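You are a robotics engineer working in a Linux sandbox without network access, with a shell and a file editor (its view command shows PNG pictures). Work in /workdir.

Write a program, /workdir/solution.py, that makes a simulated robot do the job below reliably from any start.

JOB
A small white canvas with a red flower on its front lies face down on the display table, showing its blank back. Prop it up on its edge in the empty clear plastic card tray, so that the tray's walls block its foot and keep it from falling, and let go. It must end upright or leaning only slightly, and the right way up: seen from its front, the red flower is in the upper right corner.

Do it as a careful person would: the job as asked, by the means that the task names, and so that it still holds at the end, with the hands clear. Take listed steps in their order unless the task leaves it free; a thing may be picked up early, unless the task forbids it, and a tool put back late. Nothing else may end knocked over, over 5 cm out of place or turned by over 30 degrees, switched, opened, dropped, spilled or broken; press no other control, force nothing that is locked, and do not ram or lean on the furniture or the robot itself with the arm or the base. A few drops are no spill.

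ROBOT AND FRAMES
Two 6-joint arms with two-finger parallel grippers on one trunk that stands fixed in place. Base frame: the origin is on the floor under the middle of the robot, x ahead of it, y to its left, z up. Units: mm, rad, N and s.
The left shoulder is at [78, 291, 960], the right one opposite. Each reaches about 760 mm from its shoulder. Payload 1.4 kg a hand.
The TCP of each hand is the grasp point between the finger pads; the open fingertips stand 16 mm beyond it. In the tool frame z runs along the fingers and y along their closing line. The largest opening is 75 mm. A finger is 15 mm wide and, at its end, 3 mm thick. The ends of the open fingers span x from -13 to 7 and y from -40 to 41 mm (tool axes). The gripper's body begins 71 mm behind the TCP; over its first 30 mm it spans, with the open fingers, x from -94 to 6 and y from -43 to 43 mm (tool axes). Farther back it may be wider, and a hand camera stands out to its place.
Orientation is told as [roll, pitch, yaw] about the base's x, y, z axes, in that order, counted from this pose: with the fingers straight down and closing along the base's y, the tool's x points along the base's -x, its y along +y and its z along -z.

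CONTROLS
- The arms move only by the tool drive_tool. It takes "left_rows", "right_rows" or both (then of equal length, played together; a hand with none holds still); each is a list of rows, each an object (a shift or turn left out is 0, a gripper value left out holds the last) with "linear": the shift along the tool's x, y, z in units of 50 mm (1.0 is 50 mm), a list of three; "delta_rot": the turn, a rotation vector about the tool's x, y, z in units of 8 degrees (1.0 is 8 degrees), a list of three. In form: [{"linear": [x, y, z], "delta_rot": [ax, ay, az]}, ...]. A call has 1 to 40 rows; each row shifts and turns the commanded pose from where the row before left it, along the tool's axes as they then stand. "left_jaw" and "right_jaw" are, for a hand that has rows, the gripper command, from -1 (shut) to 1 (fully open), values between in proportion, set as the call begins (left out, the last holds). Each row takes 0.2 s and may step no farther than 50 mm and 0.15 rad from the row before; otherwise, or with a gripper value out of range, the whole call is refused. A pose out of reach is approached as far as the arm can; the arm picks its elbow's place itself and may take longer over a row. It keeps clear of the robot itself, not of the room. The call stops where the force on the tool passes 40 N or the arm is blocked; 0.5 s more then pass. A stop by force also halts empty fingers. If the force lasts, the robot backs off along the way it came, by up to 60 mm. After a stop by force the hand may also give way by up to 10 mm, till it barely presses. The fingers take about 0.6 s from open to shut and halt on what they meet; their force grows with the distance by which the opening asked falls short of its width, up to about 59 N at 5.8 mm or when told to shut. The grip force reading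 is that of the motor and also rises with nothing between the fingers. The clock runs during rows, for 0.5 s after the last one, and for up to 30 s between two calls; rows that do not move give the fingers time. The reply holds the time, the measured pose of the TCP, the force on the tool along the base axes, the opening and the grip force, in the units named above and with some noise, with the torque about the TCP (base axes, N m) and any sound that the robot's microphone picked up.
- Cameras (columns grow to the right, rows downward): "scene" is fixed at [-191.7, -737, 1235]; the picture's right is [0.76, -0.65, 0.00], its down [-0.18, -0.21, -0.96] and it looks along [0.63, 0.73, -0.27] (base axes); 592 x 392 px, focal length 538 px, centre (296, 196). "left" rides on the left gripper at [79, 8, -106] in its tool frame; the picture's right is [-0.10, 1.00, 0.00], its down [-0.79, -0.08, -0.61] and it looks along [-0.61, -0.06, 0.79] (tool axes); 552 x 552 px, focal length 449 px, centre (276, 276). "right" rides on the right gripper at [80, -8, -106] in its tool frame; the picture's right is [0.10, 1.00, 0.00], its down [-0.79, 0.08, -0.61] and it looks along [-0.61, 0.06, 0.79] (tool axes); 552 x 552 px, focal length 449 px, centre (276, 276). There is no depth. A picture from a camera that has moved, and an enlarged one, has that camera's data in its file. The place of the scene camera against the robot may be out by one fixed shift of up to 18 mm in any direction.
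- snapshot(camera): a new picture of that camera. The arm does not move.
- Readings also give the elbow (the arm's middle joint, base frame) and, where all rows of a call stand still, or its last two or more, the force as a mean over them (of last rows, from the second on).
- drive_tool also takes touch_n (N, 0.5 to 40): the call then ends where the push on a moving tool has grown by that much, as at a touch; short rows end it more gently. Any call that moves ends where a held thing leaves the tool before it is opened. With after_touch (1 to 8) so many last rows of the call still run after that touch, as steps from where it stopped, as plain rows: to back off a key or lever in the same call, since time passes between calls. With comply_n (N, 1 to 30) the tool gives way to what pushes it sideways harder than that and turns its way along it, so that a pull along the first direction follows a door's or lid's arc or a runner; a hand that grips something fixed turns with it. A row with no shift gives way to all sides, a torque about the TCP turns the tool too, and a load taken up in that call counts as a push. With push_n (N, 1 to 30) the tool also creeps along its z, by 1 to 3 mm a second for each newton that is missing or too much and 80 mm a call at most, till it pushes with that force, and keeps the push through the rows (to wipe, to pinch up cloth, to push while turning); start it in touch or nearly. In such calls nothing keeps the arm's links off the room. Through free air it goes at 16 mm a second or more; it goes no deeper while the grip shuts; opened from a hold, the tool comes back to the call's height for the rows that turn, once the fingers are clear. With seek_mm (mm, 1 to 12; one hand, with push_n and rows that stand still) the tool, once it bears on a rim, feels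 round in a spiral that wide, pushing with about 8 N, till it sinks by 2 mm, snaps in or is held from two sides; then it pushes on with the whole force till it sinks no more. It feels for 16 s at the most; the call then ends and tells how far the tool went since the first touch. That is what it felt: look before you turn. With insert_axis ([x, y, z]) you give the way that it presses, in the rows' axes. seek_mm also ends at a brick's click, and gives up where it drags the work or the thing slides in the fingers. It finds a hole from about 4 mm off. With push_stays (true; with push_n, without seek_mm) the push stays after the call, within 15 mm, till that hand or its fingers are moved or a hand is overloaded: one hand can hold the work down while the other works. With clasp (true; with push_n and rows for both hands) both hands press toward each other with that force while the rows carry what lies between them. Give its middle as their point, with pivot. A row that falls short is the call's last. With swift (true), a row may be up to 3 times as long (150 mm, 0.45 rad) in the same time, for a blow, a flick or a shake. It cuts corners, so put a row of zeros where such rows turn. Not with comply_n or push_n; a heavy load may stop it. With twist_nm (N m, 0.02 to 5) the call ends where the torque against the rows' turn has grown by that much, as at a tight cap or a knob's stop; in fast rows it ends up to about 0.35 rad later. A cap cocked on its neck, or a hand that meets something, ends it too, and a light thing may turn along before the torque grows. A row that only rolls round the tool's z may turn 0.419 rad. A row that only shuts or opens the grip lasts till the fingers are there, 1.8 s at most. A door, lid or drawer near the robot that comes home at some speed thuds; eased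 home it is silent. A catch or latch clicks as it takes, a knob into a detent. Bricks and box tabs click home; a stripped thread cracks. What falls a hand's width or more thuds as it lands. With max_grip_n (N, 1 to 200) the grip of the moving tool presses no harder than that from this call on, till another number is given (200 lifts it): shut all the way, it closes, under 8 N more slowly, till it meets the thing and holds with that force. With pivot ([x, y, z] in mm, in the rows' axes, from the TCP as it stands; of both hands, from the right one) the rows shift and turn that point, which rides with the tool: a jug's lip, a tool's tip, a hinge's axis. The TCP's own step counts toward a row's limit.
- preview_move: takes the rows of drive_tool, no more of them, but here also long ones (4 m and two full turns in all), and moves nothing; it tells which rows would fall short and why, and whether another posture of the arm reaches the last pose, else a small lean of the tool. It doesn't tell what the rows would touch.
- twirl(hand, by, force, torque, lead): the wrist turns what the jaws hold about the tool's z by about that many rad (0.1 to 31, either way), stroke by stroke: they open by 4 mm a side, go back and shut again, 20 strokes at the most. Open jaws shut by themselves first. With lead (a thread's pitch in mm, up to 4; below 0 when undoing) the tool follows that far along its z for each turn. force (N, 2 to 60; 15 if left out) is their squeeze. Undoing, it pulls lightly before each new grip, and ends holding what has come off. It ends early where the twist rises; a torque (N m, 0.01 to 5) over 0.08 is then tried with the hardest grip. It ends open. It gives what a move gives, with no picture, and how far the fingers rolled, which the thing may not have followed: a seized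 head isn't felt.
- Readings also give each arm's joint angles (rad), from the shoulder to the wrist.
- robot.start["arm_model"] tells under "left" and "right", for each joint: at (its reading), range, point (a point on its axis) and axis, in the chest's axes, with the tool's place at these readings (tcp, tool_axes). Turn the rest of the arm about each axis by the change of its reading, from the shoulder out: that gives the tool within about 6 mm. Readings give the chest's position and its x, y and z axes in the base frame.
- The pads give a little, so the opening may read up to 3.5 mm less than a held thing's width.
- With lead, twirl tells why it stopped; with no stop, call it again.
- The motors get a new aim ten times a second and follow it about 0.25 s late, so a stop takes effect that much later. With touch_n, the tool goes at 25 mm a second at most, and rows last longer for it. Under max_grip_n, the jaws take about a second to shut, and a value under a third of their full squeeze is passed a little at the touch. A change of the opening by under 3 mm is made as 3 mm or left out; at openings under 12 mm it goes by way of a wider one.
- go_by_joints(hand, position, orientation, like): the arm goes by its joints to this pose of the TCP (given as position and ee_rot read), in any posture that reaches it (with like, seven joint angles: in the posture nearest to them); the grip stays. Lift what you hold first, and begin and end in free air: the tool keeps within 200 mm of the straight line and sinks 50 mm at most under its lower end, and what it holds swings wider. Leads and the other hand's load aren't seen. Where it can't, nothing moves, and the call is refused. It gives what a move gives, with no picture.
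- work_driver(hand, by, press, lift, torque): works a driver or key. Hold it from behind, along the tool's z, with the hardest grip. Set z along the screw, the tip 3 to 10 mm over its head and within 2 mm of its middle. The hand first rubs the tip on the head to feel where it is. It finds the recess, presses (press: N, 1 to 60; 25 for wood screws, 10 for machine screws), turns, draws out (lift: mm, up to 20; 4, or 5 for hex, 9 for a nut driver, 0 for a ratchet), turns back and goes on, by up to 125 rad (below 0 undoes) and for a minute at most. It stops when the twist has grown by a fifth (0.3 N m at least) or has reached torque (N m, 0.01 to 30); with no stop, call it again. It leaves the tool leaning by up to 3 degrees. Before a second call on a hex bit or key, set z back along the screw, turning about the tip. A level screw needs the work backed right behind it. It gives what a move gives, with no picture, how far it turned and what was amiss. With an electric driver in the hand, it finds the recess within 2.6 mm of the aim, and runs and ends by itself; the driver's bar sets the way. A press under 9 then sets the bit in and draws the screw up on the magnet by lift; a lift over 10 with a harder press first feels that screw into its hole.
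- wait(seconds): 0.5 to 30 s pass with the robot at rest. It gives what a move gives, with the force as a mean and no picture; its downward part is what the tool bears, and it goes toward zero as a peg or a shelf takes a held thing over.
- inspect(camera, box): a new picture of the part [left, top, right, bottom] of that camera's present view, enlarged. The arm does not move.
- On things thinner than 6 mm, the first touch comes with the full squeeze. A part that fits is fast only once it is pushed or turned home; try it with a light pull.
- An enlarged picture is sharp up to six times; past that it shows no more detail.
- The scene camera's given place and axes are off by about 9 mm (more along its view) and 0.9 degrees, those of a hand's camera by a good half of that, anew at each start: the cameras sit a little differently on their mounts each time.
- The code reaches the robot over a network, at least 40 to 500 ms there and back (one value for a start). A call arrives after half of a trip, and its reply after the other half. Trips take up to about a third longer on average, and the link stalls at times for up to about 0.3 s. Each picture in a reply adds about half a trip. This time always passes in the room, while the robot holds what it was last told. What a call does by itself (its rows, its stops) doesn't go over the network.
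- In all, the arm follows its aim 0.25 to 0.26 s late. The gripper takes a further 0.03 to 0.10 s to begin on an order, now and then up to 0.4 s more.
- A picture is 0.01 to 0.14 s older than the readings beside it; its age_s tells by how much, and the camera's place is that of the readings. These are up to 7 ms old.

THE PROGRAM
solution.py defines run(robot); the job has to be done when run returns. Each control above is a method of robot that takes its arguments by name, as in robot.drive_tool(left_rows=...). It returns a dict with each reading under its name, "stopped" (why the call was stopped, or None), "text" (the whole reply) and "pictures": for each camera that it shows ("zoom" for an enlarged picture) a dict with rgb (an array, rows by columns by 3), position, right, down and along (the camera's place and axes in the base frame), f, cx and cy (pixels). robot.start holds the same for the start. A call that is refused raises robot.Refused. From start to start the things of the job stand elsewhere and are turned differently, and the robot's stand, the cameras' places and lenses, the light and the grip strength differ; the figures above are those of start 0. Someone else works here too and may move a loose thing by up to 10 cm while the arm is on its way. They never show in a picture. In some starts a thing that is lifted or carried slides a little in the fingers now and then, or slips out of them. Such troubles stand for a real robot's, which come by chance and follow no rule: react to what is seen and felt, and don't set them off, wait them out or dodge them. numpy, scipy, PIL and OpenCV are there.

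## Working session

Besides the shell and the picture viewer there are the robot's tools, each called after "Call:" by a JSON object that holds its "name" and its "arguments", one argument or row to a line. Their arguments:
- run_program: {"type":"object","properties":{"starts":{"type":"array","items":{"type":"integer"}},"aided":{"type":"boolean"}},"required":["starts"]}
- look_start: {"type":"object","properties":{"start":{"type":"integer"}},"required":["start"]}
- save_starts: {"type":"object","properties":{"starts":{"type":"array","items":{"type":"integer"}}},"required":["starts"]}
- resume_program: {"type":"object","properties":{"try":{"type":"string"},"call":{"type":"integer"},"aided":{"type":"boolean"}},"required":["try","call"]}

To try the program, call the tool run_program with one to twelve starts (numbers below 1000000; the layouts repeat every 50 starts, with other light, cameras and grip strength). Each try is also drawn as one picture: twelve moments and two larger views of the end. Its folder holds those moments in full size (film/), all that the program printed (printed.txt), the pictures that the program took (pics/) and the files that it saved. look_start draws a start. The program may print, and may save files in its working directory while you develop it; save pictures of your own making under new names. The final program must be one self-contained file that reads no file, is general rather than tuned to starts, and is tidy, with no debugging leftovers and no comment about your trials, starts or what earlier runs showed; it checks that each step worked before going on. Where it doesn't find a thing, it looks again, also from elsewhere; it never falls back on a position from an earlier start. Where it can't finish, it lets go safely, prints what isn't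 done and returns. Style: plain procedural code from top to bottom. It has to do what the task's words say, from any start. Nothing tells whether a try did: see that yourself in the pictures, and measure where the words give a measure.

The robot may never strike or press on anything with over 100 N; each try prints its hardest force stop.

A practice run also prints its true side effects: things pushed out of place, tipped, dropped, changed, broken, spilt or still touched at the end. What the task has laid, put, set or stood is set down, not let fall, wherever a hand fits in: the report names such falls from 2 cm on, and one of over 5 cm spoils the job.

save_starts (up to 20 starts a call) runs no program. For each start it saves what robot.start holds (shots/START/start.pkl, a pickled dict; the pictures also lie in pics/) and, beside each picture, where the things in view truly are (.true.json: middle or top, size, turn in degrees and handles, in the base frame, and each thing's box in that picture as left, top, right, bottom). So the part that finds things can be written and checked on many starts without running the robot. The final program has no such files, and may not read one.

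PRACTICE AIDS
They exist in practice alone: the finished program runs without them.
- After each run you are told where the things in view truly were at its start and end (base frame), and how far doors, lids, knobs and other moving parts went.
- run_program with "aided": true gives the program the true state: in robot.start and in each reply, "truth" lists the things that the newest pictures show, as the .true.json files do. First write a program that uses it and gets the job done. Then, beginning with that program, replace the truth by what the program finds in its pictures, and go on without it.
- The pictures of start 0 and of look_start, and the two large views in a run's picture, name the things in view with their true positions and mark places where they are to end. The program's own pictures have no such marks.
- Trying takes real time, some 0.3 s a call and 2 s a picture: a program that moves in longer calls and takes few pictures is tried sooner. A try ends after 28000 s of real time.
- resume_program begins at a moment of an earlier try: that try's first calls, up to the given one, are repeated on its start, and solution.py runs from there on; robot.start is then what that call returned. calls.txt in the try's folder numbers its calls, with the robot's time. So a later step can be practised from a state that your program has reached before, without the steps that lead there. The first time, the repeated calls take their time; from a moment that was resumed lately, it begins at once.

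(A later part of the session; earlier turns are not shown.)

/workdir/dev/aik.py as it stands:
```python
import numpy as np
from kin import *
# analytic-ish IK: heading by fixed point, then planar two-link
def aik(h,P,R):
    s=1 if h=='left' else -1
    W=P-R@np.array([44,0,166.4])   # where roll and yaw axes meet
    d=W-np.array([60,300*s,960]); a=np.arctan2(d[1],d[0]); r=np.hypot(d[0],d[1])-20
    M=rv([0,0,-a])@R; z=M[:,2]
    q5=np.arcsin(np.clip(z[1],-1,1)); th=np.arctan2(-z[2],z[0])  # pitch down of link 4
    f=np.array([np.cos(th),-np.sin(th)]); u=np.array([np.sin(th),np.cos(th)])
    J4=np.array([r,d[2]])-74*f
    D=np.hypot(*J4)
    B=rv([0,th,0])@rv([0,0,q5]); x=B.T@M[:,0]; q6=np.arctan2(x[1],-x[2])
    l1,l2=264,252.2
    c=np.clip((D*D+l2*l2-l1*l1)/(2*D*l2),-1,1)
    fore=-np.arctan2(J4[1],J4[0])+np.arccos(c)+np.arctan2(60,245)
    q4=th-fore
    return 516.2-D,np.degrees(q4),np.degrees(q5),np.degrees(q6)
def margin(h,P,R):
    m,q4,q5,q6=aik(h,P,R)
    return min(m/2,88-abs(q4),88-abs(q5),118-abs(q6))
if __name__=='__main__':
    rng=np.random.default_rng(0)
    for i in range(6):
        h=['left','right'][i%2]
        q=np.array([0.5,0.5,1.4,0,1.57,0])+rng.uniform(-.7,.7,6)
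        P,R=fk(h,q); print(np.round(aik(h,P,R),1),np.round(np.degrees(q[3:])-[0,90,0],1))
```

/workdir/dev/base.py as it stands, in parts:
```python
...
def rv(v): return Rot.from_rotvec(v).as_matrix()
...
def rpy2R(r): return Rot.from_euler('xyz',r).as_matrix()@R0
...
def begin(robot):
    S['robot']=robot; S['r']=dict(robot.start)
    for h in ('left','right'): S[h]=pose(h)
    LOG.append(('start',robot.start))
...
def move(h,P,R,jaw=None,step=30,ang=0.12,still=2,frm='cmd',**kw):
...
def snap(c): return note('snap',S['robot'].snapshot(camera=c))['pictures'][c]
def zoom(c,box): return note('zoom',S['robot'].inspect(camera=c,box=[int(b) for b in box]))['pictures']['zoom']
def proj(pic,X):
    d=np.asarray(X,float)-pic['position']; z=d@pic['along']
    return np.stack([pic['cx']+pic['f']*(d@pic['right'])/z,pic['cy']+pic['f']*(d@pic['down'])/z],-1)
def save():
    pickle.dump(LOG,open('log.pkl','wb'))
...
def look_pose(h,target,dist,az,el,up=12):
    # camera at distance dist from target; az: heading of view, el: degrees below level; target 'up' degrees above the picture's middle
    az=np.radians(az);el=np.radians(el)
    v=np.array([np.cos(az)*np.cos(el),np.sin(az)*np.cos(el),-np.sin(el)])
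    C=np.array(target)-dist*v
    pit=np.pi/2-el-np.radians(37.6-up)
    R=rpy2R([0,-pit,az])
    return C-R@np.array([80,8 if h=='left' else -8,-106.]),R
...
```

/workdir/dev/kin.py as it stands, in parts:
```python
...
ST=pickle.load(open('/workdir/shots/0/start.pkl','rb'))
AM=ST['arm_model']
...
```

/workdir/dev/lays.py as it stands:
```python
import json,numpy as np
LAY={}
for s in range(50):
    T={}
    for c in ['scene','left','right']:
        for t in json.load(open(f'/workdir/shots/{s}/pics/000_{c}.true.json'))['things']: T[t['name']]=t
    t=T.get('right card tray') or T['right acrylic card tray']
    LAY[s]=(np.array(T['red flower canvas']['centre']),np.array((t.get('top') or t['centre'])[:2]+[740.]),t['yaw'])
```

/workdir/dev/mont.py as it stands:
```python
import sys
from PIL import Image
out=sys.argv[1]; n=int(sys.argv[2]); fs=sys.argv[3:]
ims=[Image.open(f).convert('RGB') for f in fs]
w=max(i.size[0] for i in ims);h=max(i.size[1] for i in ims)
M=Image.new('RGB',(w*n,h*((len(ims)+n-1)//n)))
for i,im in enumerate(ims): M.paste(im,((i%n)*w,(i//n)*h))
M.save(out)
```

View /workdir/runs/009_start0/film.png

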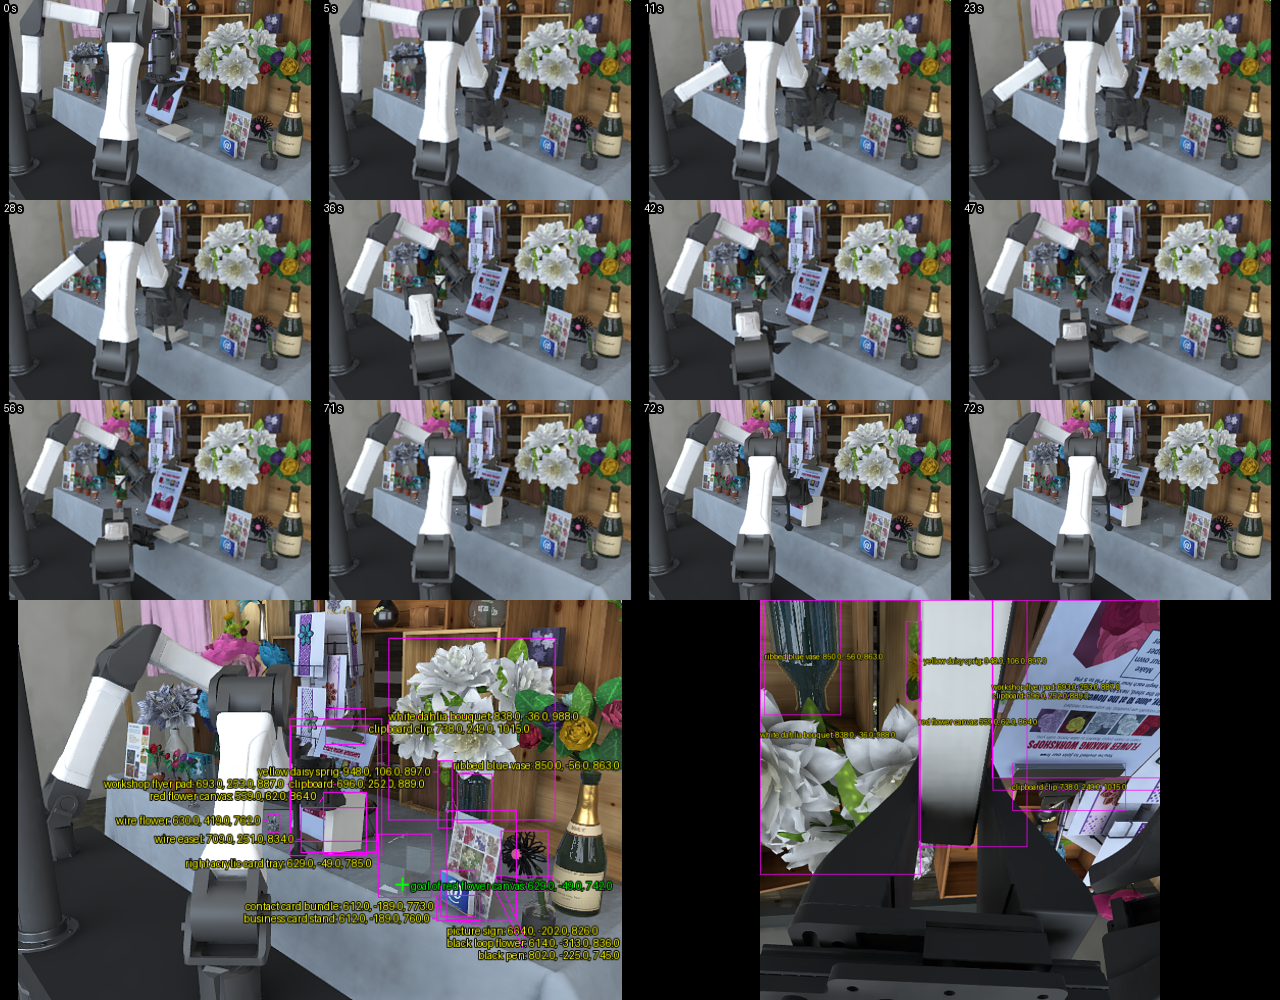

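```bash
cd /workdir && ls runs/009_start0/pics runs/005_start0/pics && python3 -c "
import sys; sys.path.insert(0,'dev')
from lays import LAY
for s,(c,t,y) in LAY.items(): print(s,c[:2],t[:2],(t-c)[:2],y)
"; cat runs/009_start0/printed.txt | head -80
```

```text
runs/005_start0/pics:
000_left.json
000_left.png
000_right.json
000_right.png
000_scene.json
000_scene.png
002_right.json
002_right.png
003_zoom.json
003_zoom.png
006_right.json
006_right.png
007_zoom.json
007_zoom.png
009_right.json
009_right.png
010_zoom.json
010_zoom.png
014_left.json
014_left.png
015_zoom.json
015_zoom.png

runs/009_start0/pics:
000_left.json
000_left.png
000_right.json
000_right.png
000_scene.json
000_scene.png
007_right.json
007_right.png
010_right.json
010_right.png
017_right.json
017_right.png
021_right.json
021_right.png
025_right.json
025_right.png
027_right.json
027_right.png
033_right.json
033_right.png
034_left.json
034_left.png
040_right.json
040_right.png
041_left.json
041_left.png
044_left.json
044_left.png
051_left.json
051_left.png
054_left.json
054_left.png
055_right.json
055_right.png
056_scene.json
056_scene.png
0 [592.  81.] [629. -49.] [  37. -130.] 13.0
1 [593.  81.] [608. -35.] [  15. -116.] 9.0
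2 [643.  81.] [656. -46.] [  13. -127.] 158.0
3 [592. -19.] [ 611. -166.] [  19. -147.] -167.0
4 [643.  31.] [ 666. -102.] [  23. -133.] 145.0
5 [643.  31.] [ 640. -105.] [  -3. -136.] 88.0
6 [643.  81.] [686. -64.] [  43. -145.] -160.0
7 [593.  31.] [ 600. -105.] [   7. -136.] 144.0
8 [593.  31.] [ 641. -109.] [  48. -140.] 177.0
9 [643.  31.] [ 674. -111.] [  31. -142.] 7.0
10 [592. -19.] [ 602. -156.] [  10. -137.] 162.0
11 [592. -19.] [ 661. -154.] [  69. -135.] 90.0
12 [643.  31.] [663. -94.] [  20. -125.] 2.0
13 [593.  31.] [ 615. -111.] [  22. -142.] 170.0
14 [643.  31.] [ 661. -133.] [  18. -164.] 1.0
15 [593.  31.] [612. -94.] [  19. -125.] 166.0
16 [643.  81.] [679. -60.] [  36. -141.] -149.0
17 [592. -19.] [ 622. -149.] [  30. -130.] -19.0
18 [593.  81.] [638. -52.] [  45. -133.] -4.0
19 [593.  31.] [ 634. -125.] [  41. -156.] -174.0
20 [593.  31.] [633. -89.] [  40. -120.] -3.0
21 [593.  31.] [ 634. -110.] [  41. -141.] 151.0
22 [593.  31.] [ 602. -112.] [   9. -143.] 8.0
23 [593.  31.] [607. -97.] [  14. -128.] 178.0
24 [593.  31.] [619. -92.] [  26. -123.] -10.0
25 [642.  81.] [751. -10.] [109. -91.] 1.0
26 [593.  31.] [ 606. -112.] [  13. -143.] 157.0
27 [593.  31.] [622. -98.] [  29. -129.] 8.0
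28 [593.  31.] [ 629. -104.] [  36. -135.] 92.0
29 [643.  31.] [ 654. -106.] [  11. -137.] 170.0
30 [593.  81.] [630. -64.] [  37. -145.] 4.0
31 [643.  31.] [ 668. -119.] [  25. -150.] -14.0
32 [592. -19.] [ 629. -162.] [  37. -143.] 160.0
33 [642. -19.] [ 751. -110.] [109. -91.] 1.0
34 [642.  31.] [751. -60.] [109. -91.] 1.0
35 [592.  81.] [701. -10.] [109. -91.] 1.0
36 [592. -19.] [ 701. -110.] [109. -91.] 1.0
37 [592.  31.] [701. -60.] [109. -91.] 1.0
38 [642. -19.] [ 751. -110.] [109. -91.] 1.0
39 [642.  31.] [751. -60.] [109. -91.] 1.0
40 [592.  81.] [701. -10.] [109. -91.] 1.0
41 [592. -19.] [ 701. -110.] [109. -91.] 1.0
42 [592.  31.] [701. -60.] [109. -91.] 1.0
43 [642.  31.] [751. -60.] [109. -91.] 1.0
44 [592.  81.] [701. -10.] [109. -91.] 1.0
45 [592. -19.] [ 701. -110.] [109. -91.] 1.0
46 [592.  31.] [701. -60.] [109. -91.] 1.0
47 [592.  31.] [701. -60.] [109. -91.] 1.0
48 [592.  31.] [701. -60.] [109. -91.] 1.0
49 [592.  31.] [701. -60.] [109. -91.] 1.0
   canvas [592.0, 81.0, 752.0] 180.0 90
move right [349.75 -59.4  959.32] err [-0.25  0.2  -2.42] rot [-0.26  0.45 -0.5 ] F [2.1, 2.8, 0.7] w 74.9 stop None t 3.3 []
move right [409.75 -59.4  859.32] err [-3.65 -1.    0.08] rot [-0.42  0.44 -0.29] F [-3.1, -0.9, 0.6] w 74.9 stop None t 5.3 []
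move left [607.7   81.   850.37] err [-3.6  -2.4   0.93] rot [-0.64  0.49 -0.29] F [-4.9, 2.0, 1.3] w 64.0 stop None t 9.0 []
move left [662.7   81.   805.37] err [-0.3  -2.7   6.43] rot [-0.59 -0.6   0.32] F [-7.0, 2.6, 0.6] w 64.0 stop None t 10.8 []
   canvas [592.0, 81.0, 752.0] 180.0 90
move left [662.7   81.   805.37] err [-0.2  -2.6   6.43] rot [-0.59 -0.6   0.32] F [-6.5, 2.0, 1.8] w 64.0 stop None t 12.8 []
move left [662.7   81.   764.37] err [ 1.6  -3.1   9.63] rot [-0.42 -0.6   0.14] F [-0.8, 0.5, 2.5] w 64.0 stop None t 15.1 []
move left [647.1   81.   764.37] err [ 7.2  -2.2   4.43] rot [-0.75 -1.41 -0.03] F [7.4, -2.3, -2.2] w 64.0 stop None t 17.6 []
[662.97  78.6  753.64]
   canvas [589.0, 82.0, 752.0] -179.0 90
move left [631.5   81.   764.37] err [ 9.5  -0.9   6.23] rot [-0.81 -1.92  0.11] F [5.3, -2.2, -0.1] w 64.0 stop None t 19.6 []
[649.81  79.9  755.52]
   canvas [579.0, 83.0, 752.0] -179.0 90
move left [621.1   81.   764.37] err [ 9.9  -0.4   7.43] rot [-0.84 -1.98  0.17] F [5.8, -2.5, -0.8] w 64.0 stop None t 21.4 []
[639.83  80.4  756.73]
   canvas [571.0, 83.0, 752.0] -179.0 90
move left [610.7   81.   764.37] err [11.3  -1.1   8.93] rot [-1.   -2.33  0.23] F [4.7, -1.3, -0.8] w 64.0 stop None t 23.3 []
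[630.92  79.67 758.29]
   canvas [564.0, 83.0, 752.0] -179.0 90
move left [630.7   81.   770.37] err [ 0.1  -2.4   5.33] rot [-0.42 -0.6   0.14] F [-5.7, 1.7, 1.7] w 64.0 stop None t 26.0 []
move left [630.7   81.   840.37] err [ -4.7    0.3  -14.27] rot [0.39 0.95 0.21] F [-0.2, -0.4, -2.4] w 64.0 stop None t 28.3 []
   canvas [564.0, 83.0, 752.0] -179.0 90
move left [517.2  188.65 913.11] err [-1.8   0.25 -6.91] rot [0.35 0.85 0.29] F [-1.3, -1.0, -2.1] w 64.0 stop None t 32.0 []
move right [430.12 122.29 812.  ] err [2.38 0.21 2.3 ] rot [-0.14  0.38  0.28] F [-1.4, -3.5, 3.7] w 74.9 stop None t 36.1 []
move right [470.07 124.38 702.  ] err [-3.97  1.52 15.3 ] rot [ 0.53 -0.27 -0.18] F [-3.5, -5.5, 6.9] w 74.9 stop None t 38.2 []
move right [470.07 124.38 752.  ] err [-5.27 -2.38  3.  ] rot [-0.82  0.35 -0.18] F [1.9, 4.4, -4.7] w 74.9 stop None t 40.4 []
move right [474.28 126.29 749.6 ] err [-4.78 -0.29 12.1 ] rot [ 0.05 -0.1  -0.04] F [-1.6, -2.7, 2.1] w 74.9 stop None t 41.6 []
move right [474.74 125.   741.84] err [-4.54  1.5  15.76] rot [ 0.62 -0.4   0.04] F [-2.1, -5.0, 4.6] w 74.9 stop None t 42.9 []
move right [474.63 123.3  737.36] err [-4.13  0.6  12.54] rot [ 0.24 -0.23  0.01] F [-0.6, -0.6, 0.5] w 74.9 stop None t 44.1 []
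  settled [ 0.43 -0.48 -2.1 ] [-0.23  0.09 -0.01]
move right [524.56 125.92 737.36] err [-8.56  0.68 15.54] rot [ 0.19 -0.47 -0.68] F [-7.2, -7.3, 6.8] w 74.9 stop None t 47.3 []
move right [527.76 126.24 736.64] err [-11.36   0.56  16.26] rot [-0.03 -0.57 -1.75] F [-6.4, -2.4, 3.3] w 74.9 stop None t 48.5 []
move right [530.64 126.4  735.92] err [-13.84   0.    16.98] rot [-0.07 -0.84 -2.49] F [-4.5, 1.1, 1.4] w 74.9 stop None t 49.8 []
move right [533.2  126.88 735.2 ] err [-16.3   -0.48  17.5 ] rot [-0.15 -1.08 -3.16] F [-6.1, -0.4, 3.1] w 74.6 stop None t 51.0 []
  settled [-3.1 -0.6  0.7] [-0.1  -0.3  -0.87]
   canvas [564.0, 83.0, 752.0] -179.0 90
move right [533.2  126.88 735.2 ] err [-3.    1.22 20.3 ] rot [ 1.4  -1.35 -0.2 ] F [3.5, 5.7, -0.3] w 24.4 stop None t 56.0 []
   canvas [567.0, 83.0, 753.0] -180.0 90
move right [533.2  126.88 745.2 ] err [-4.1  -0.08 11.3 ] rot [ 0.77 -0.72 -0.02] F [4.2, 5.6, -2.0] w 24.4 stop None t 58.4 []
   canvas [566.0, 82.0, 753.0] -180.0 91
[0.99, 1.709, 0.0, 0.824, -0.962, 2.466, -1.557] [4.43, 7.22, -3.9] [0.03, -0.01, 0.03]
move right [533.2  126.88 755.2 ] err [-5.5  -2.18  2.8 ] rot [-0.22 -0.   -0.01] F [3.0, 5.2, -1.7] w 24.4 stop None t 60.2 []
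   canvas [565.0, 80.0, 755.0] -179.0 92
[0.99, 1.676, 0.0, 0.876, -0.96, 2.466, -1.555] [4.15, 6.54, -4.0] [0.07, -0.06, 0.01]
move right [533.2  126.88 765.2 ] err [-6.8  -4.58 -5.1 ] rot [-1.27  0.82 -0.02] F [1.8, 2.8, -5.1] w 24.4 stop None t 62.0 []
   canvas [563.0, 77.0, 757.0] -180.0 93
[0.99, 1.639, 0.0, 0.934, -0.955, 2.466, -1.553] [2.14, 3.29, -5.12] [-0.01, -0.05, 0.02]
move right [533.2  126.88 775.2 ] err [-6.4  -3.88 -3.6 ] rot [-1.27  0.82 -0.02] F [4.3, 5.5, -6.2] w 24.4 stop None t 63.9 []
   canvas [564.0, 78.0, 768.0] -180.0 93
[0.988, 1.597, 0.0, 0.974, -0.953, 2.466, -1.553] [4.5, 6.92, -7.5] [0.04, 0.01, 0.0]
move right [533.2  126.88 795.2 ] err [-6.   -3.08 -4.4 ] rot [-1.15  0.71 -0.02] F [3.2, 3.6, -3.6] w 24.4 stop None t 66.1 []
   canvas [564.0, 79.0, 787.0] -180.0 93
[0.99, 1.529, 0.0, 1.037, -0.949, 2.466, -1.553] [3.94, 5.62, -5.9] [0.03, 0.01, 0.01]
move right [540.  60. 920.] err [-5.9  0.4 -2.3] rot [-1.43  0.87 -0.15] F [3.1, 3.0, -2.0] w 24.4 stop None t 70.6 []
   canvas [559.0, 63.0, 864.0] -170.0 12
```

```bash
cd /workdir && python3 dev/mont.py pics/m1.png 3 runs/005_start0/pics/002_right.png runs/005_start0/pics/003_zoom.png runs/005_start0/pics/006_right.png runs/005_start0/pics/007_zoom.png runs/005_start0/pics/009_right.png runs/005_start0/pics/010_zoom.png; python3 dev/mont.py pics/m2.png 3 runs/009_start0/pics/0{07_right,17_right,33_right,34_left,51_left,54_left}.png
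```

```text
(no output)
```

View /workdir/pics/m1.png

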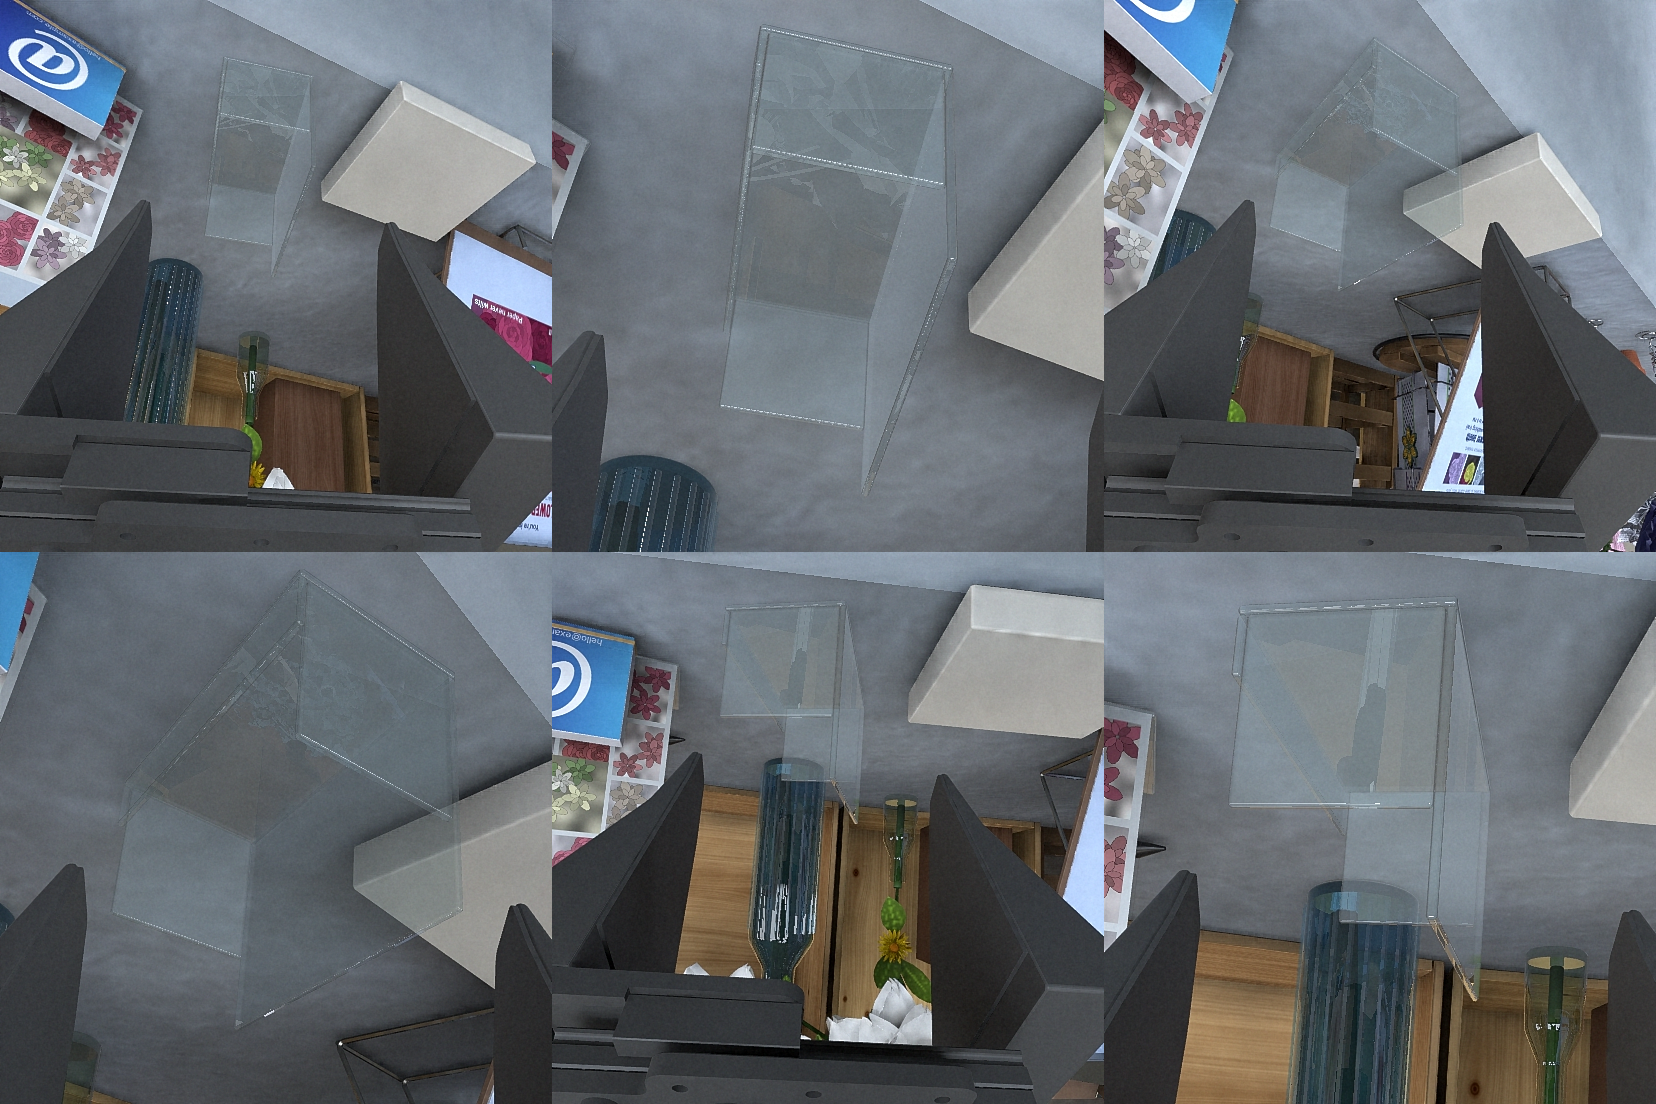

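View /workdir/pics/m2.png

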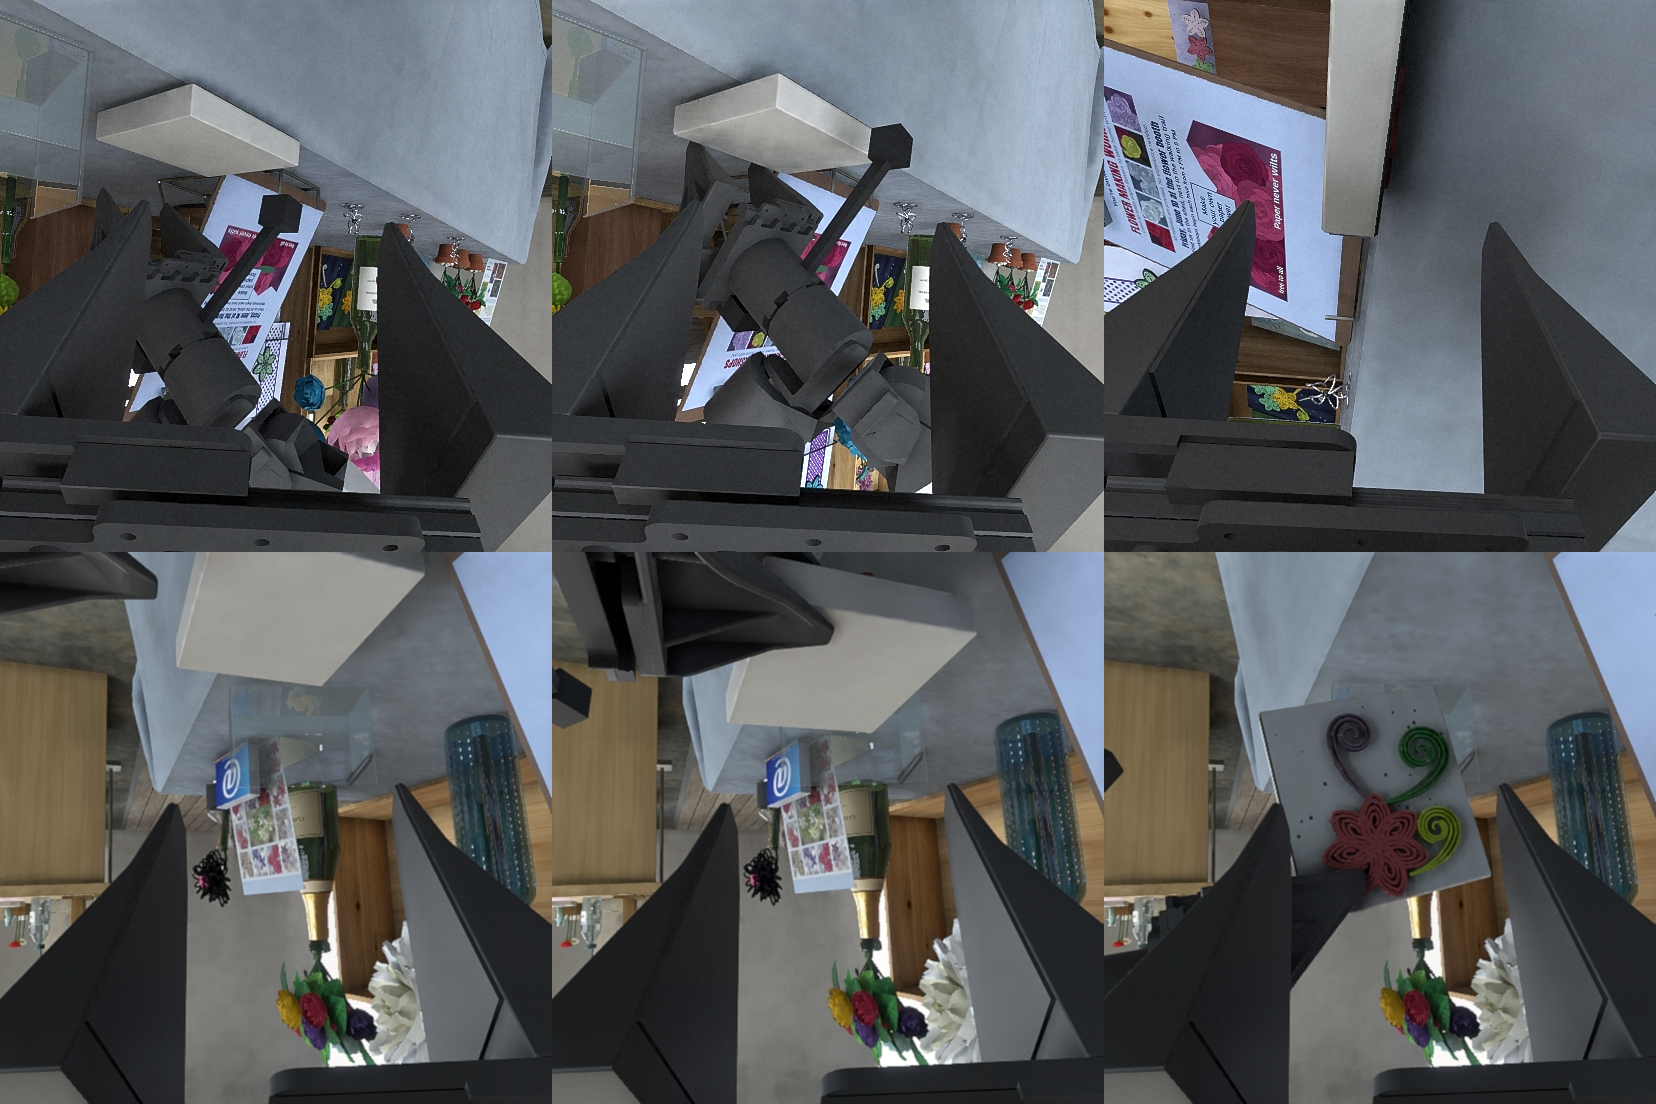

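```bash
cd /workdir && cat > dev/e6.py <<'EOF'
def run(robot):
    begin(robot)
    T=np.array([380,-90,930.])
    P,R=look_pose('left',T,480,-70,25,14)
    move('left',P,R)
    az,el=np.radians(-70),np.radians(25)
    v=np.array([np.cos(az)*np.cos(el),np.sin(az)*np.cos(el),-np.sin(el)])
    z=np.array([np.cos(az+np.pi/2),np.sin(az+np.pi/2),0])
    y=-v; x=np.cross(y,z)
    R=np.c_[x,y,z]
    move('right',T+90*z,R,jaw=1); snap('left'); zoom('left',[126,20,426,320]); snap('right')
    R2=R@rv([0,0,np.pi/2])
    if R2[:,0]@v<0: R2=R@rv([0,0,-np.pi/2])
    move('right',T+90*z,R2); snap('left'); zoom('left',[126,20,426,320])
    for j in (0.3,-0.3,-1):
        move('right',T+90*z,R2,jaw=j,still=5); zoom('left',[126,20,426,320]); snap('right'); snap('left')
    save()
EOF
cat dev/base.py dev/e6.py > solution.py
```

```text
(no output)
```

Call:
{"name": "run_program", "arguments": {
  "starts": [2],
  "aided": true
}}

```text
start 2: the program ran to its end; ended at 18 s after 20 calls; force stops 0; side effects: none; picture: runs/010_start2/film.png
truly, at the start (base frame, mm): red flower canvas middle [643.0, 81.0, 752.0], turned 180.0 degrees; black loop flower middle [664.0, -313.0, 836.0], turned -89.0 degrees; contact card bundle middle [661.0, -189.0, 773.0], turned -104.0 degrees; right acrylic card tray middle [656.0, -46.0, 785.0], turned 158.0 degrees; business card stand middle [661.0, -189.0, 760.0], turned -104.0 degrees; picture sign middle [714.0, -202.0, 826.0], turned -104.0 degrees
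truly, at the end (base frame, mm): red flower canvas middle [643.0, 81.0, 752.0], turned 180.0 degrees; right card tray top [656.0, -46.0, 742.0], turned 158.0 degrees; right acrylic card tray middle [656.0, -46.0, 785.0], turned 158.0 degrees; contact card bundle middle [661.0, -189.0, 773.0], turned -104.0 degrees; picture sign middle [714.0, -202.0, 826.0], turned -104.0 degrees; business card stand middle [661.0, -189.0, 760.0], turned -104.0 degrees; black loop flower middle [664.0, -313.0, 836.0], turned -89.0 degrees; small clear bottle middle [684.0, -338.0, 789.0], turned -90.0 degrees; workshop flyer pad middle [743.0, 252.0, 887.0], turned -95.0 degrees; clipboard middle [747.0, 252.0, 889.0], turned -95.0 degrees; white dahlia bouquet middle [888.0, -36.0, 988.0], turned -90.0 degrees
move left [ 268.19  193.79 1106.25] err [ 1.61  0.41 -3.85] rot [0.71 0.17 0.17] F [0.4, -1.5, -1.3] w 74.9 stop None t 3.4 []
move right [464.57 -59.22 930.  ] err [-0.77  0.02  0.2 ] rot [0.09 0.34 0.12] F [-0.9, -1.1, 1.0] w 74.9 stop None t 7.2 []
move right [464.57 -59.22 930.  ] err [-0.17 -1.18 -0.1 ] rot [ 0.13  0.26 -0.01] F [-0.9, -1.4, 0.9] w 74.9 stop None t 11.2 []
move right [464.57 -59.22 930.  ] err [-0.07 -1.08  0.  ] rot [ 0.13  0.26 -0.01] F [-0.9, -1.0, 0.9] w 49.0 stop None t 13.4 []
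move right [464.57 -59.22 930.  ] err [-0.07 -0.98  0.2 ] rot [-0.1   0.06  0.05] F [-1.1, -0.9, 1.9] w 25.8 stop None t 15.7 []
move right [464.57 -59.22 930.  ] err [ 0.03 -0.88  0.3 ] rot [-0.1   0.06  0.05] F [-0.5, -1.6, 0.6] w 0.0 stop None t 18.0 []
```

```bash
cd /workdir && cat > dev/v3.py <<'EOF'
import pickle,numpy as np,cv2,sys
sys.path.insert(0,'dev')
from base import *
L=pickle.load(open('runs/010_start2/log.pkl','rb'))
cur={};ims=[]
for tag,r in L:
    cur.update(r)
    if tag=='zoom':
        p=r['pictures']['zoom']; P=np.array(cur['right_position']);R=rpy2R(cur['right_ee_rot'])
        im=(255*(p['rgb']/255.)**0.6).astype(np.uint8)
        im=cv2.resize(im,None,fx=1.5,fy=1.5)
        ax=0 if abs(R[:,1]@p['along'])>0.7 else 1
        for a in range(-100,121,20):
            q=np.zeros((2,3));q[:,ax]=a;q[:,2]=[20,-200]
            u=(proj(p,P+q@R.T)*1.5).astype(int);cv2.line(im,tuple(u[0]),tuple(u[1]),(255,0,0) if a==0 else (255,255,0),1)
        for a in range(-200,21,20):
            q=np.zeros((2,3));q[:,2]=a;q[:,ax]=[-100,120]
            u=(proj(p,P+q@R.T)*1.5).astype(int);cv2.line(im,tuple(u[0]),tuple(u[1]),(255,0,0) if a==0 else (255,255,0),1)
        ims.append(im)
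cv2.imwrite('pics/m1.png',np.vstack([np.hstack(ims[:2]),np.hstack([ims[2],ims[4]])])[...,::-1])
EOF
python3 dev/v3.py
```

```text
(no output)
```

View /workdir/pics/m1.png

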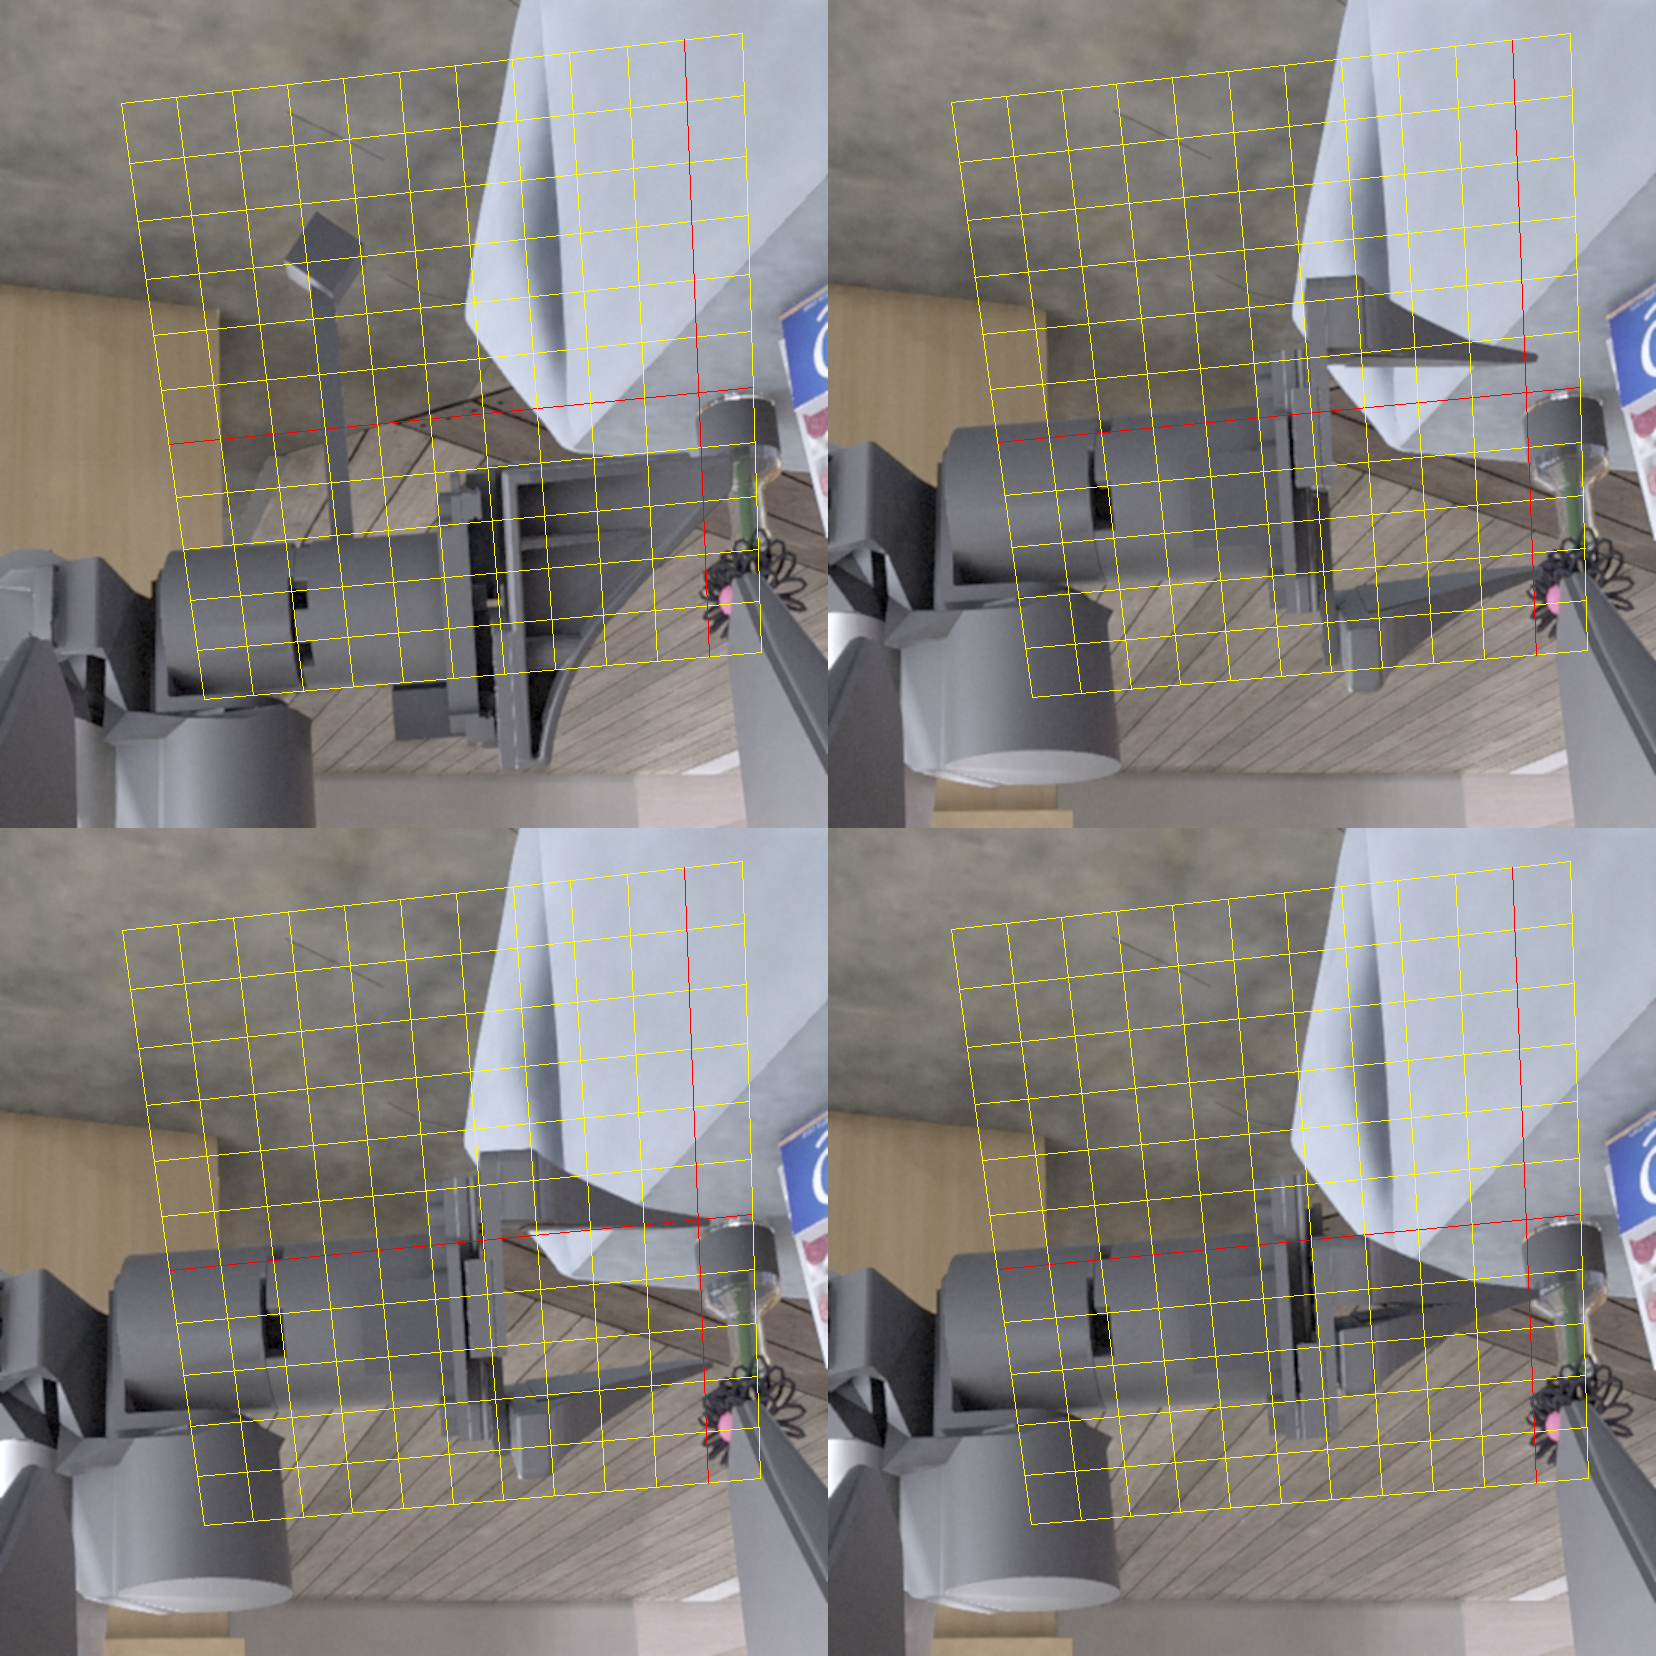

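```bash
cd /workdir/dev && python3 -c "
from kin import *
np.set_printoptions(precision=3,suppress=True)
for k,v in AM['right'].items(): print(k,np.array(v))
print(ST.keys())
import pickle
for s in (1,2,3,11,40):
    a=pickle.load(open(f'/workdir/shots/{s}/start.pkl','rb')); print(a['left_position'],a['right_position'],a['left_ee_rot'],[round(p['f']) for p in a['pictures'].values()],a['chest position'])
"
cat > f2.py <<'EOF'
from aik import *
from lays import LAY
def rz(a): return rv([0,0,np.radians(a)])
print('max tip x for hook, z=752')
for h in('left','right'):
  for dip in (45,38,30,22,15):
    o=f'{h} dip{dip}'
    for y in (120,81,31,-19,-70):
        best=(0,0)
        for hd in (0,-10,-20,-30) if h=='left' else (0,10,20,30):
            R=rpy2R([0,-np.radians(90-dip),np.radians(hd)])
            xs=[x for x in range(600,820,2) if margin(h,np.array([x,y,752.])-R@[7,0,16],R)>2]
            if hd==0: x0=max(xs) if xs else 0
            if xs and max(xs)>best[0]: best=(max(xs),hd)
        o+=f' | y{y}: {x0} {best}'
    print(o)
def look_pose(h,target,dist,az,el,up=12):
    az=np.radians(az);el=np.radians(el)
    v=np.array([np.cos(az)*np.cos(el),np.sin(az)*np.cos(el),-np.sin(el)])
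    C=np.array(target)-dist*v
    R=rpy2R([0,-(np.pi/2-el-np.radians(37.6-up)),az])
    return C-R@np.array([80,8,-106.]),R
for s in (0,3,4,16,33,25):
    c,t,yaw=LAY[s]; print(s,c,t,yaw)
    for el in (25,35,45,55):
        o=f' el{el}'
        for d in (420,520):
            for az in (-75,-65,-55,-45):
                P,R=look_pose('left',t+[0,0,60],d,az,el,16)
                o+=f' {margin("left",P,R):4.0f}'
            o+=f' {P.round()} |'
        print(o)
EOF
python3 f2.py
```

```text
at [0.574 0.33  0.    1.415 1.394 1.562 0.573]
range [[-2.583  3.019]
 [-1.536  2.059]
 [ 0.     0.   ]
 [ 0.035  3.054]
 [-1.536  1.536]
 [ 0.035  3.107]
 [-2.059  2.059]]
point [[  60.  -300.   -40.9]
 [  76.8 -289.1    0. ]
 [  76.8 -289.1    0. ]
 [ 148.5 -242.7  249.8]
 [ 359.8 -106.   266.7]
 [ 393.2  -84.4  192.8]
 [ 360.  -105.5  157.4]]
axis [[ 0.     0.     1.   ]
 [-0.543  0.84   0.   ]
 [ 0.     0.     0.   ]
 [-0.543  0.84   0.   ]
 [-0.543  0.84   0.   ]
 [-0.84  -0.543 -0.004]
 [-0.002  0.009 -1.   ]]
slides [False False False False False False False]
tcp [ 315.7 -104.4   26.4]
tool_axes [[-1.    -0.001  0.002]
 [-0.001  1.     0.009]
 [-0.002  0.009 -1.   ]]
dict_keys(['stopped', 'text', 'time', 'left_position', 'left_ee_rot', 'left_wrist_force', 'left_wrist_torque', 'left_width', 'left_gripper_force', 'left_joint angles', 'left_elbow', 'right_position', 'right_ee_rot', 'right_wrist_force', 'right_wrist_torque', 'right_width', 'right_gripper_force', 'right_joint angles', 'right_elbow', 'chest position', 'chest axes', 'pictures', 'arm_model'])
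[298.4, 150.2, 986.3] [308.3, -128.8, 986.6] [0.005, -0.004, -0.003] [538, 449, 449] [0.2, 0.1, 960.0]
[313.9, 110.9, 987.4] [300.6, -141.3, 986.5] [-0.01, -0.002, -0.002] [509, 449, 449] [-0.0, -0.1, 959.9]
[285.2, 429.3, 984.4] [331.5, -213.3, 986.4] [0.012, -0.004, 0.004] [538, 449, 449] [-0.0, -0.1, 960.0]
[265.9, 66.4, 986.7] [285.8, -171.4, 986.1] [0.0, -0.009, -0.004] [538, 449, 449] [0.0, 0.2, 959.9]
[254.6, 99.6, 1027.4] [307.7, -126.5, 986.2] [0.0, -0.004, -0.004] [538, 449, 449] [-0.1, -0.2, 959.9]
max tip x for hook, z=752
left dip45 | y120: 706 (712, -10) | y81: 692 (700, -20) | y31: 668 (680, -20) | y-19: 636 (656, -30) | y-70: 0 (626, -30)
left dip38 | y120: 732 (738, -10) | y81: 718 (726, -20) | y31: 694 (708, -20) | y-19: 664 (684, -20) | y-70: 624 (656, -30)
left dip30 | y120: 758 (764, -10) | y81: 744 (752, -10) | y31: 720 (734, -20) | y-19: 690 (712, -20) | y-70: 652 (686, -30)
left dip22 | y120: 778 (784, -10) | y81: 764 (772, -10) | y31: 740 (756, -20) | y-19: 712 (734, -20) | y-70: 674 (708, -30)
left dip15 | y120: 790 (796, -10) | y81: 776 (784, -10) | y31: 752 (768, -20) | y-19: 724 (746, -20) | y-70: 688 (720, -30)
right dip45 | y120: 0 (0, 0) | y81: 0 (618, 30) | y31: 626 (650, 30) | y-19: 660 (674, 20) | y-70: 686 (696, 20)
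right dip38 | y120: 0 (622, 30) | y81: 614 (650, 30) | y31: 654 (678, 20) | y-19: 688 (702, 20) | y-70: 714 (724, 20)
right dip30 | y120: 604 (652, 30) | y81: 642 (678, 30) | y31: 682 (706, 20) | y-19: 714 (730, 20) | y-70: 738 (750, 20)
right dip22 | y120: 628 (676, 30) | y81: 666 (702, 30) | y31: 704 (728, 30) | y-19: 734 (750, 20) | y-70: 758 (770, 20)
right dip15 | y120: 642 (690, 30) | y81: 678 (714, 30) | y31: 716 (740, 20) | y-19: 746 (764, 20) | y-70: 770 (782, 20)
0 [592.  81. 752.] [629. -49. 740.] 13.0
 el25   15   43   57   66 [447. 122. 955.] |    2   28   43   53 [383. 186. 998.] |
 el35   -8   13   30   40 [469. 100. 996.] |  -15    5   21   29 [ 411.  158. 1054.] |
 el45  -34  -20   -9   -3 [ 495.   74. 1031.] |  -43  -25  -15  -14 [ 445.  124. 1102.] |
 el55  -62  -55  -49  -45 [ 525.   43. 1059.] |  -74  -63  -55  -50 [ 485.   84. 1141.] |
3 [592. -19. 752.] [ 611. -166.  740.] -167.0
 el25   20   44   61   67 [429.   5. 955.] |   23   43   54   59 [365.  69. 998.] |
 el35  -11    7   19   24 [451. -17. 996.] |  -10   13   26   31 [ 393.   41. 1054.] |
 el45  -44  -33  -25  -21 [ 477.  -43. 1031.] |  -46  -31  -21  -16 [ 427.    7. 1102.] |
 el55  -78  -72  -68  -66 [ 507.  -74. 1059.] |  -85  -76  -70  -67 [ 467.  -33. 1141.] |
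4 [643.  31. 752.] [ 666. -102.  740.] 145.0
 el25   -1   26   48   62 [484.  69. 955.] |   -5   31   47   57 [420. 133. 998.] |
 el35  -27   -7    9   19 [506.  47. 996.] |  -30   -6   17   28 [ 448.  105. 1054.] |
 el45  -56  -42  -32  -26 [ 532.   21. 1031.] |  -61  -43  -29  -21 [ 482.   71. 1102.] |
 el55  -86  -78  -73  -69 [ 562.  -10. 1059.] |  -94  -84  -76  -71 [ 522.   31. 1141.] |
16 [643.  81. 752.] [679. -60. 740.] -149.0
 el25   -7   22   46   63 [497. 111. 955.] |  -12   24   43   54 [433. 175. 998.] |
 el35  -30   -9    9   21 [519.  89. 996.] |  -35   -8   15   26 [ 461.  147. 1054.] |
 el45  -56  -42  -30  -23 [ 545.   63. 1031.] |  -63  -44  -29  -19 [ 495.  113. 1102.] |
 el55  -84  -76  -70  -66 [ 575.   32. 1059.] |  -94  -83  -74  -68 [ 535.   73. 1141.] |
33 [642. -19. 752.] [ 751. -110.  740.] 1.0
 el25  -41  -13   10   26 [569.  61. 955.] |  -40   -3   28   50 [505. 125. 998.] |
 el35  -65  -44  -27  -16 [591.  39. 996.] |  -66  -38  -16   -0 [ 533.   97. 1054.] |
 el45  -92  -78  -67  -59 [ 617.   13. 1031.] |  -95  -77  -62  -51 [ 567.   63. 1102.] |
 el55 -122 -113 -107 -103 [ 647.  -18. 1059.] | -128 -116 -108 -102 [ 607.   23. 1141.] |
25 [642.  81. 752.] [751. -10. 740.] 1.0
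 el25  -43  -12   16   37 [569. 161. 955.] |  -49  -11   25   48 [505. 225. 998.] |
 el35  -61  -38  -18   -3 [591. 139. 996.] |  -68  -39  -13    7 [ 533.  197. 1054.] |
 el45  -83  -67  -54  -44 [ 617.  113. 1031.] |  -91  -71  -53  -40 [ 567.  163. 1102.] |
 el55 -108  -98  -91  -85 [ 647.   82. 1059.] | -118 -105  -95  -87 [ 607.  123. 1141.] |
```

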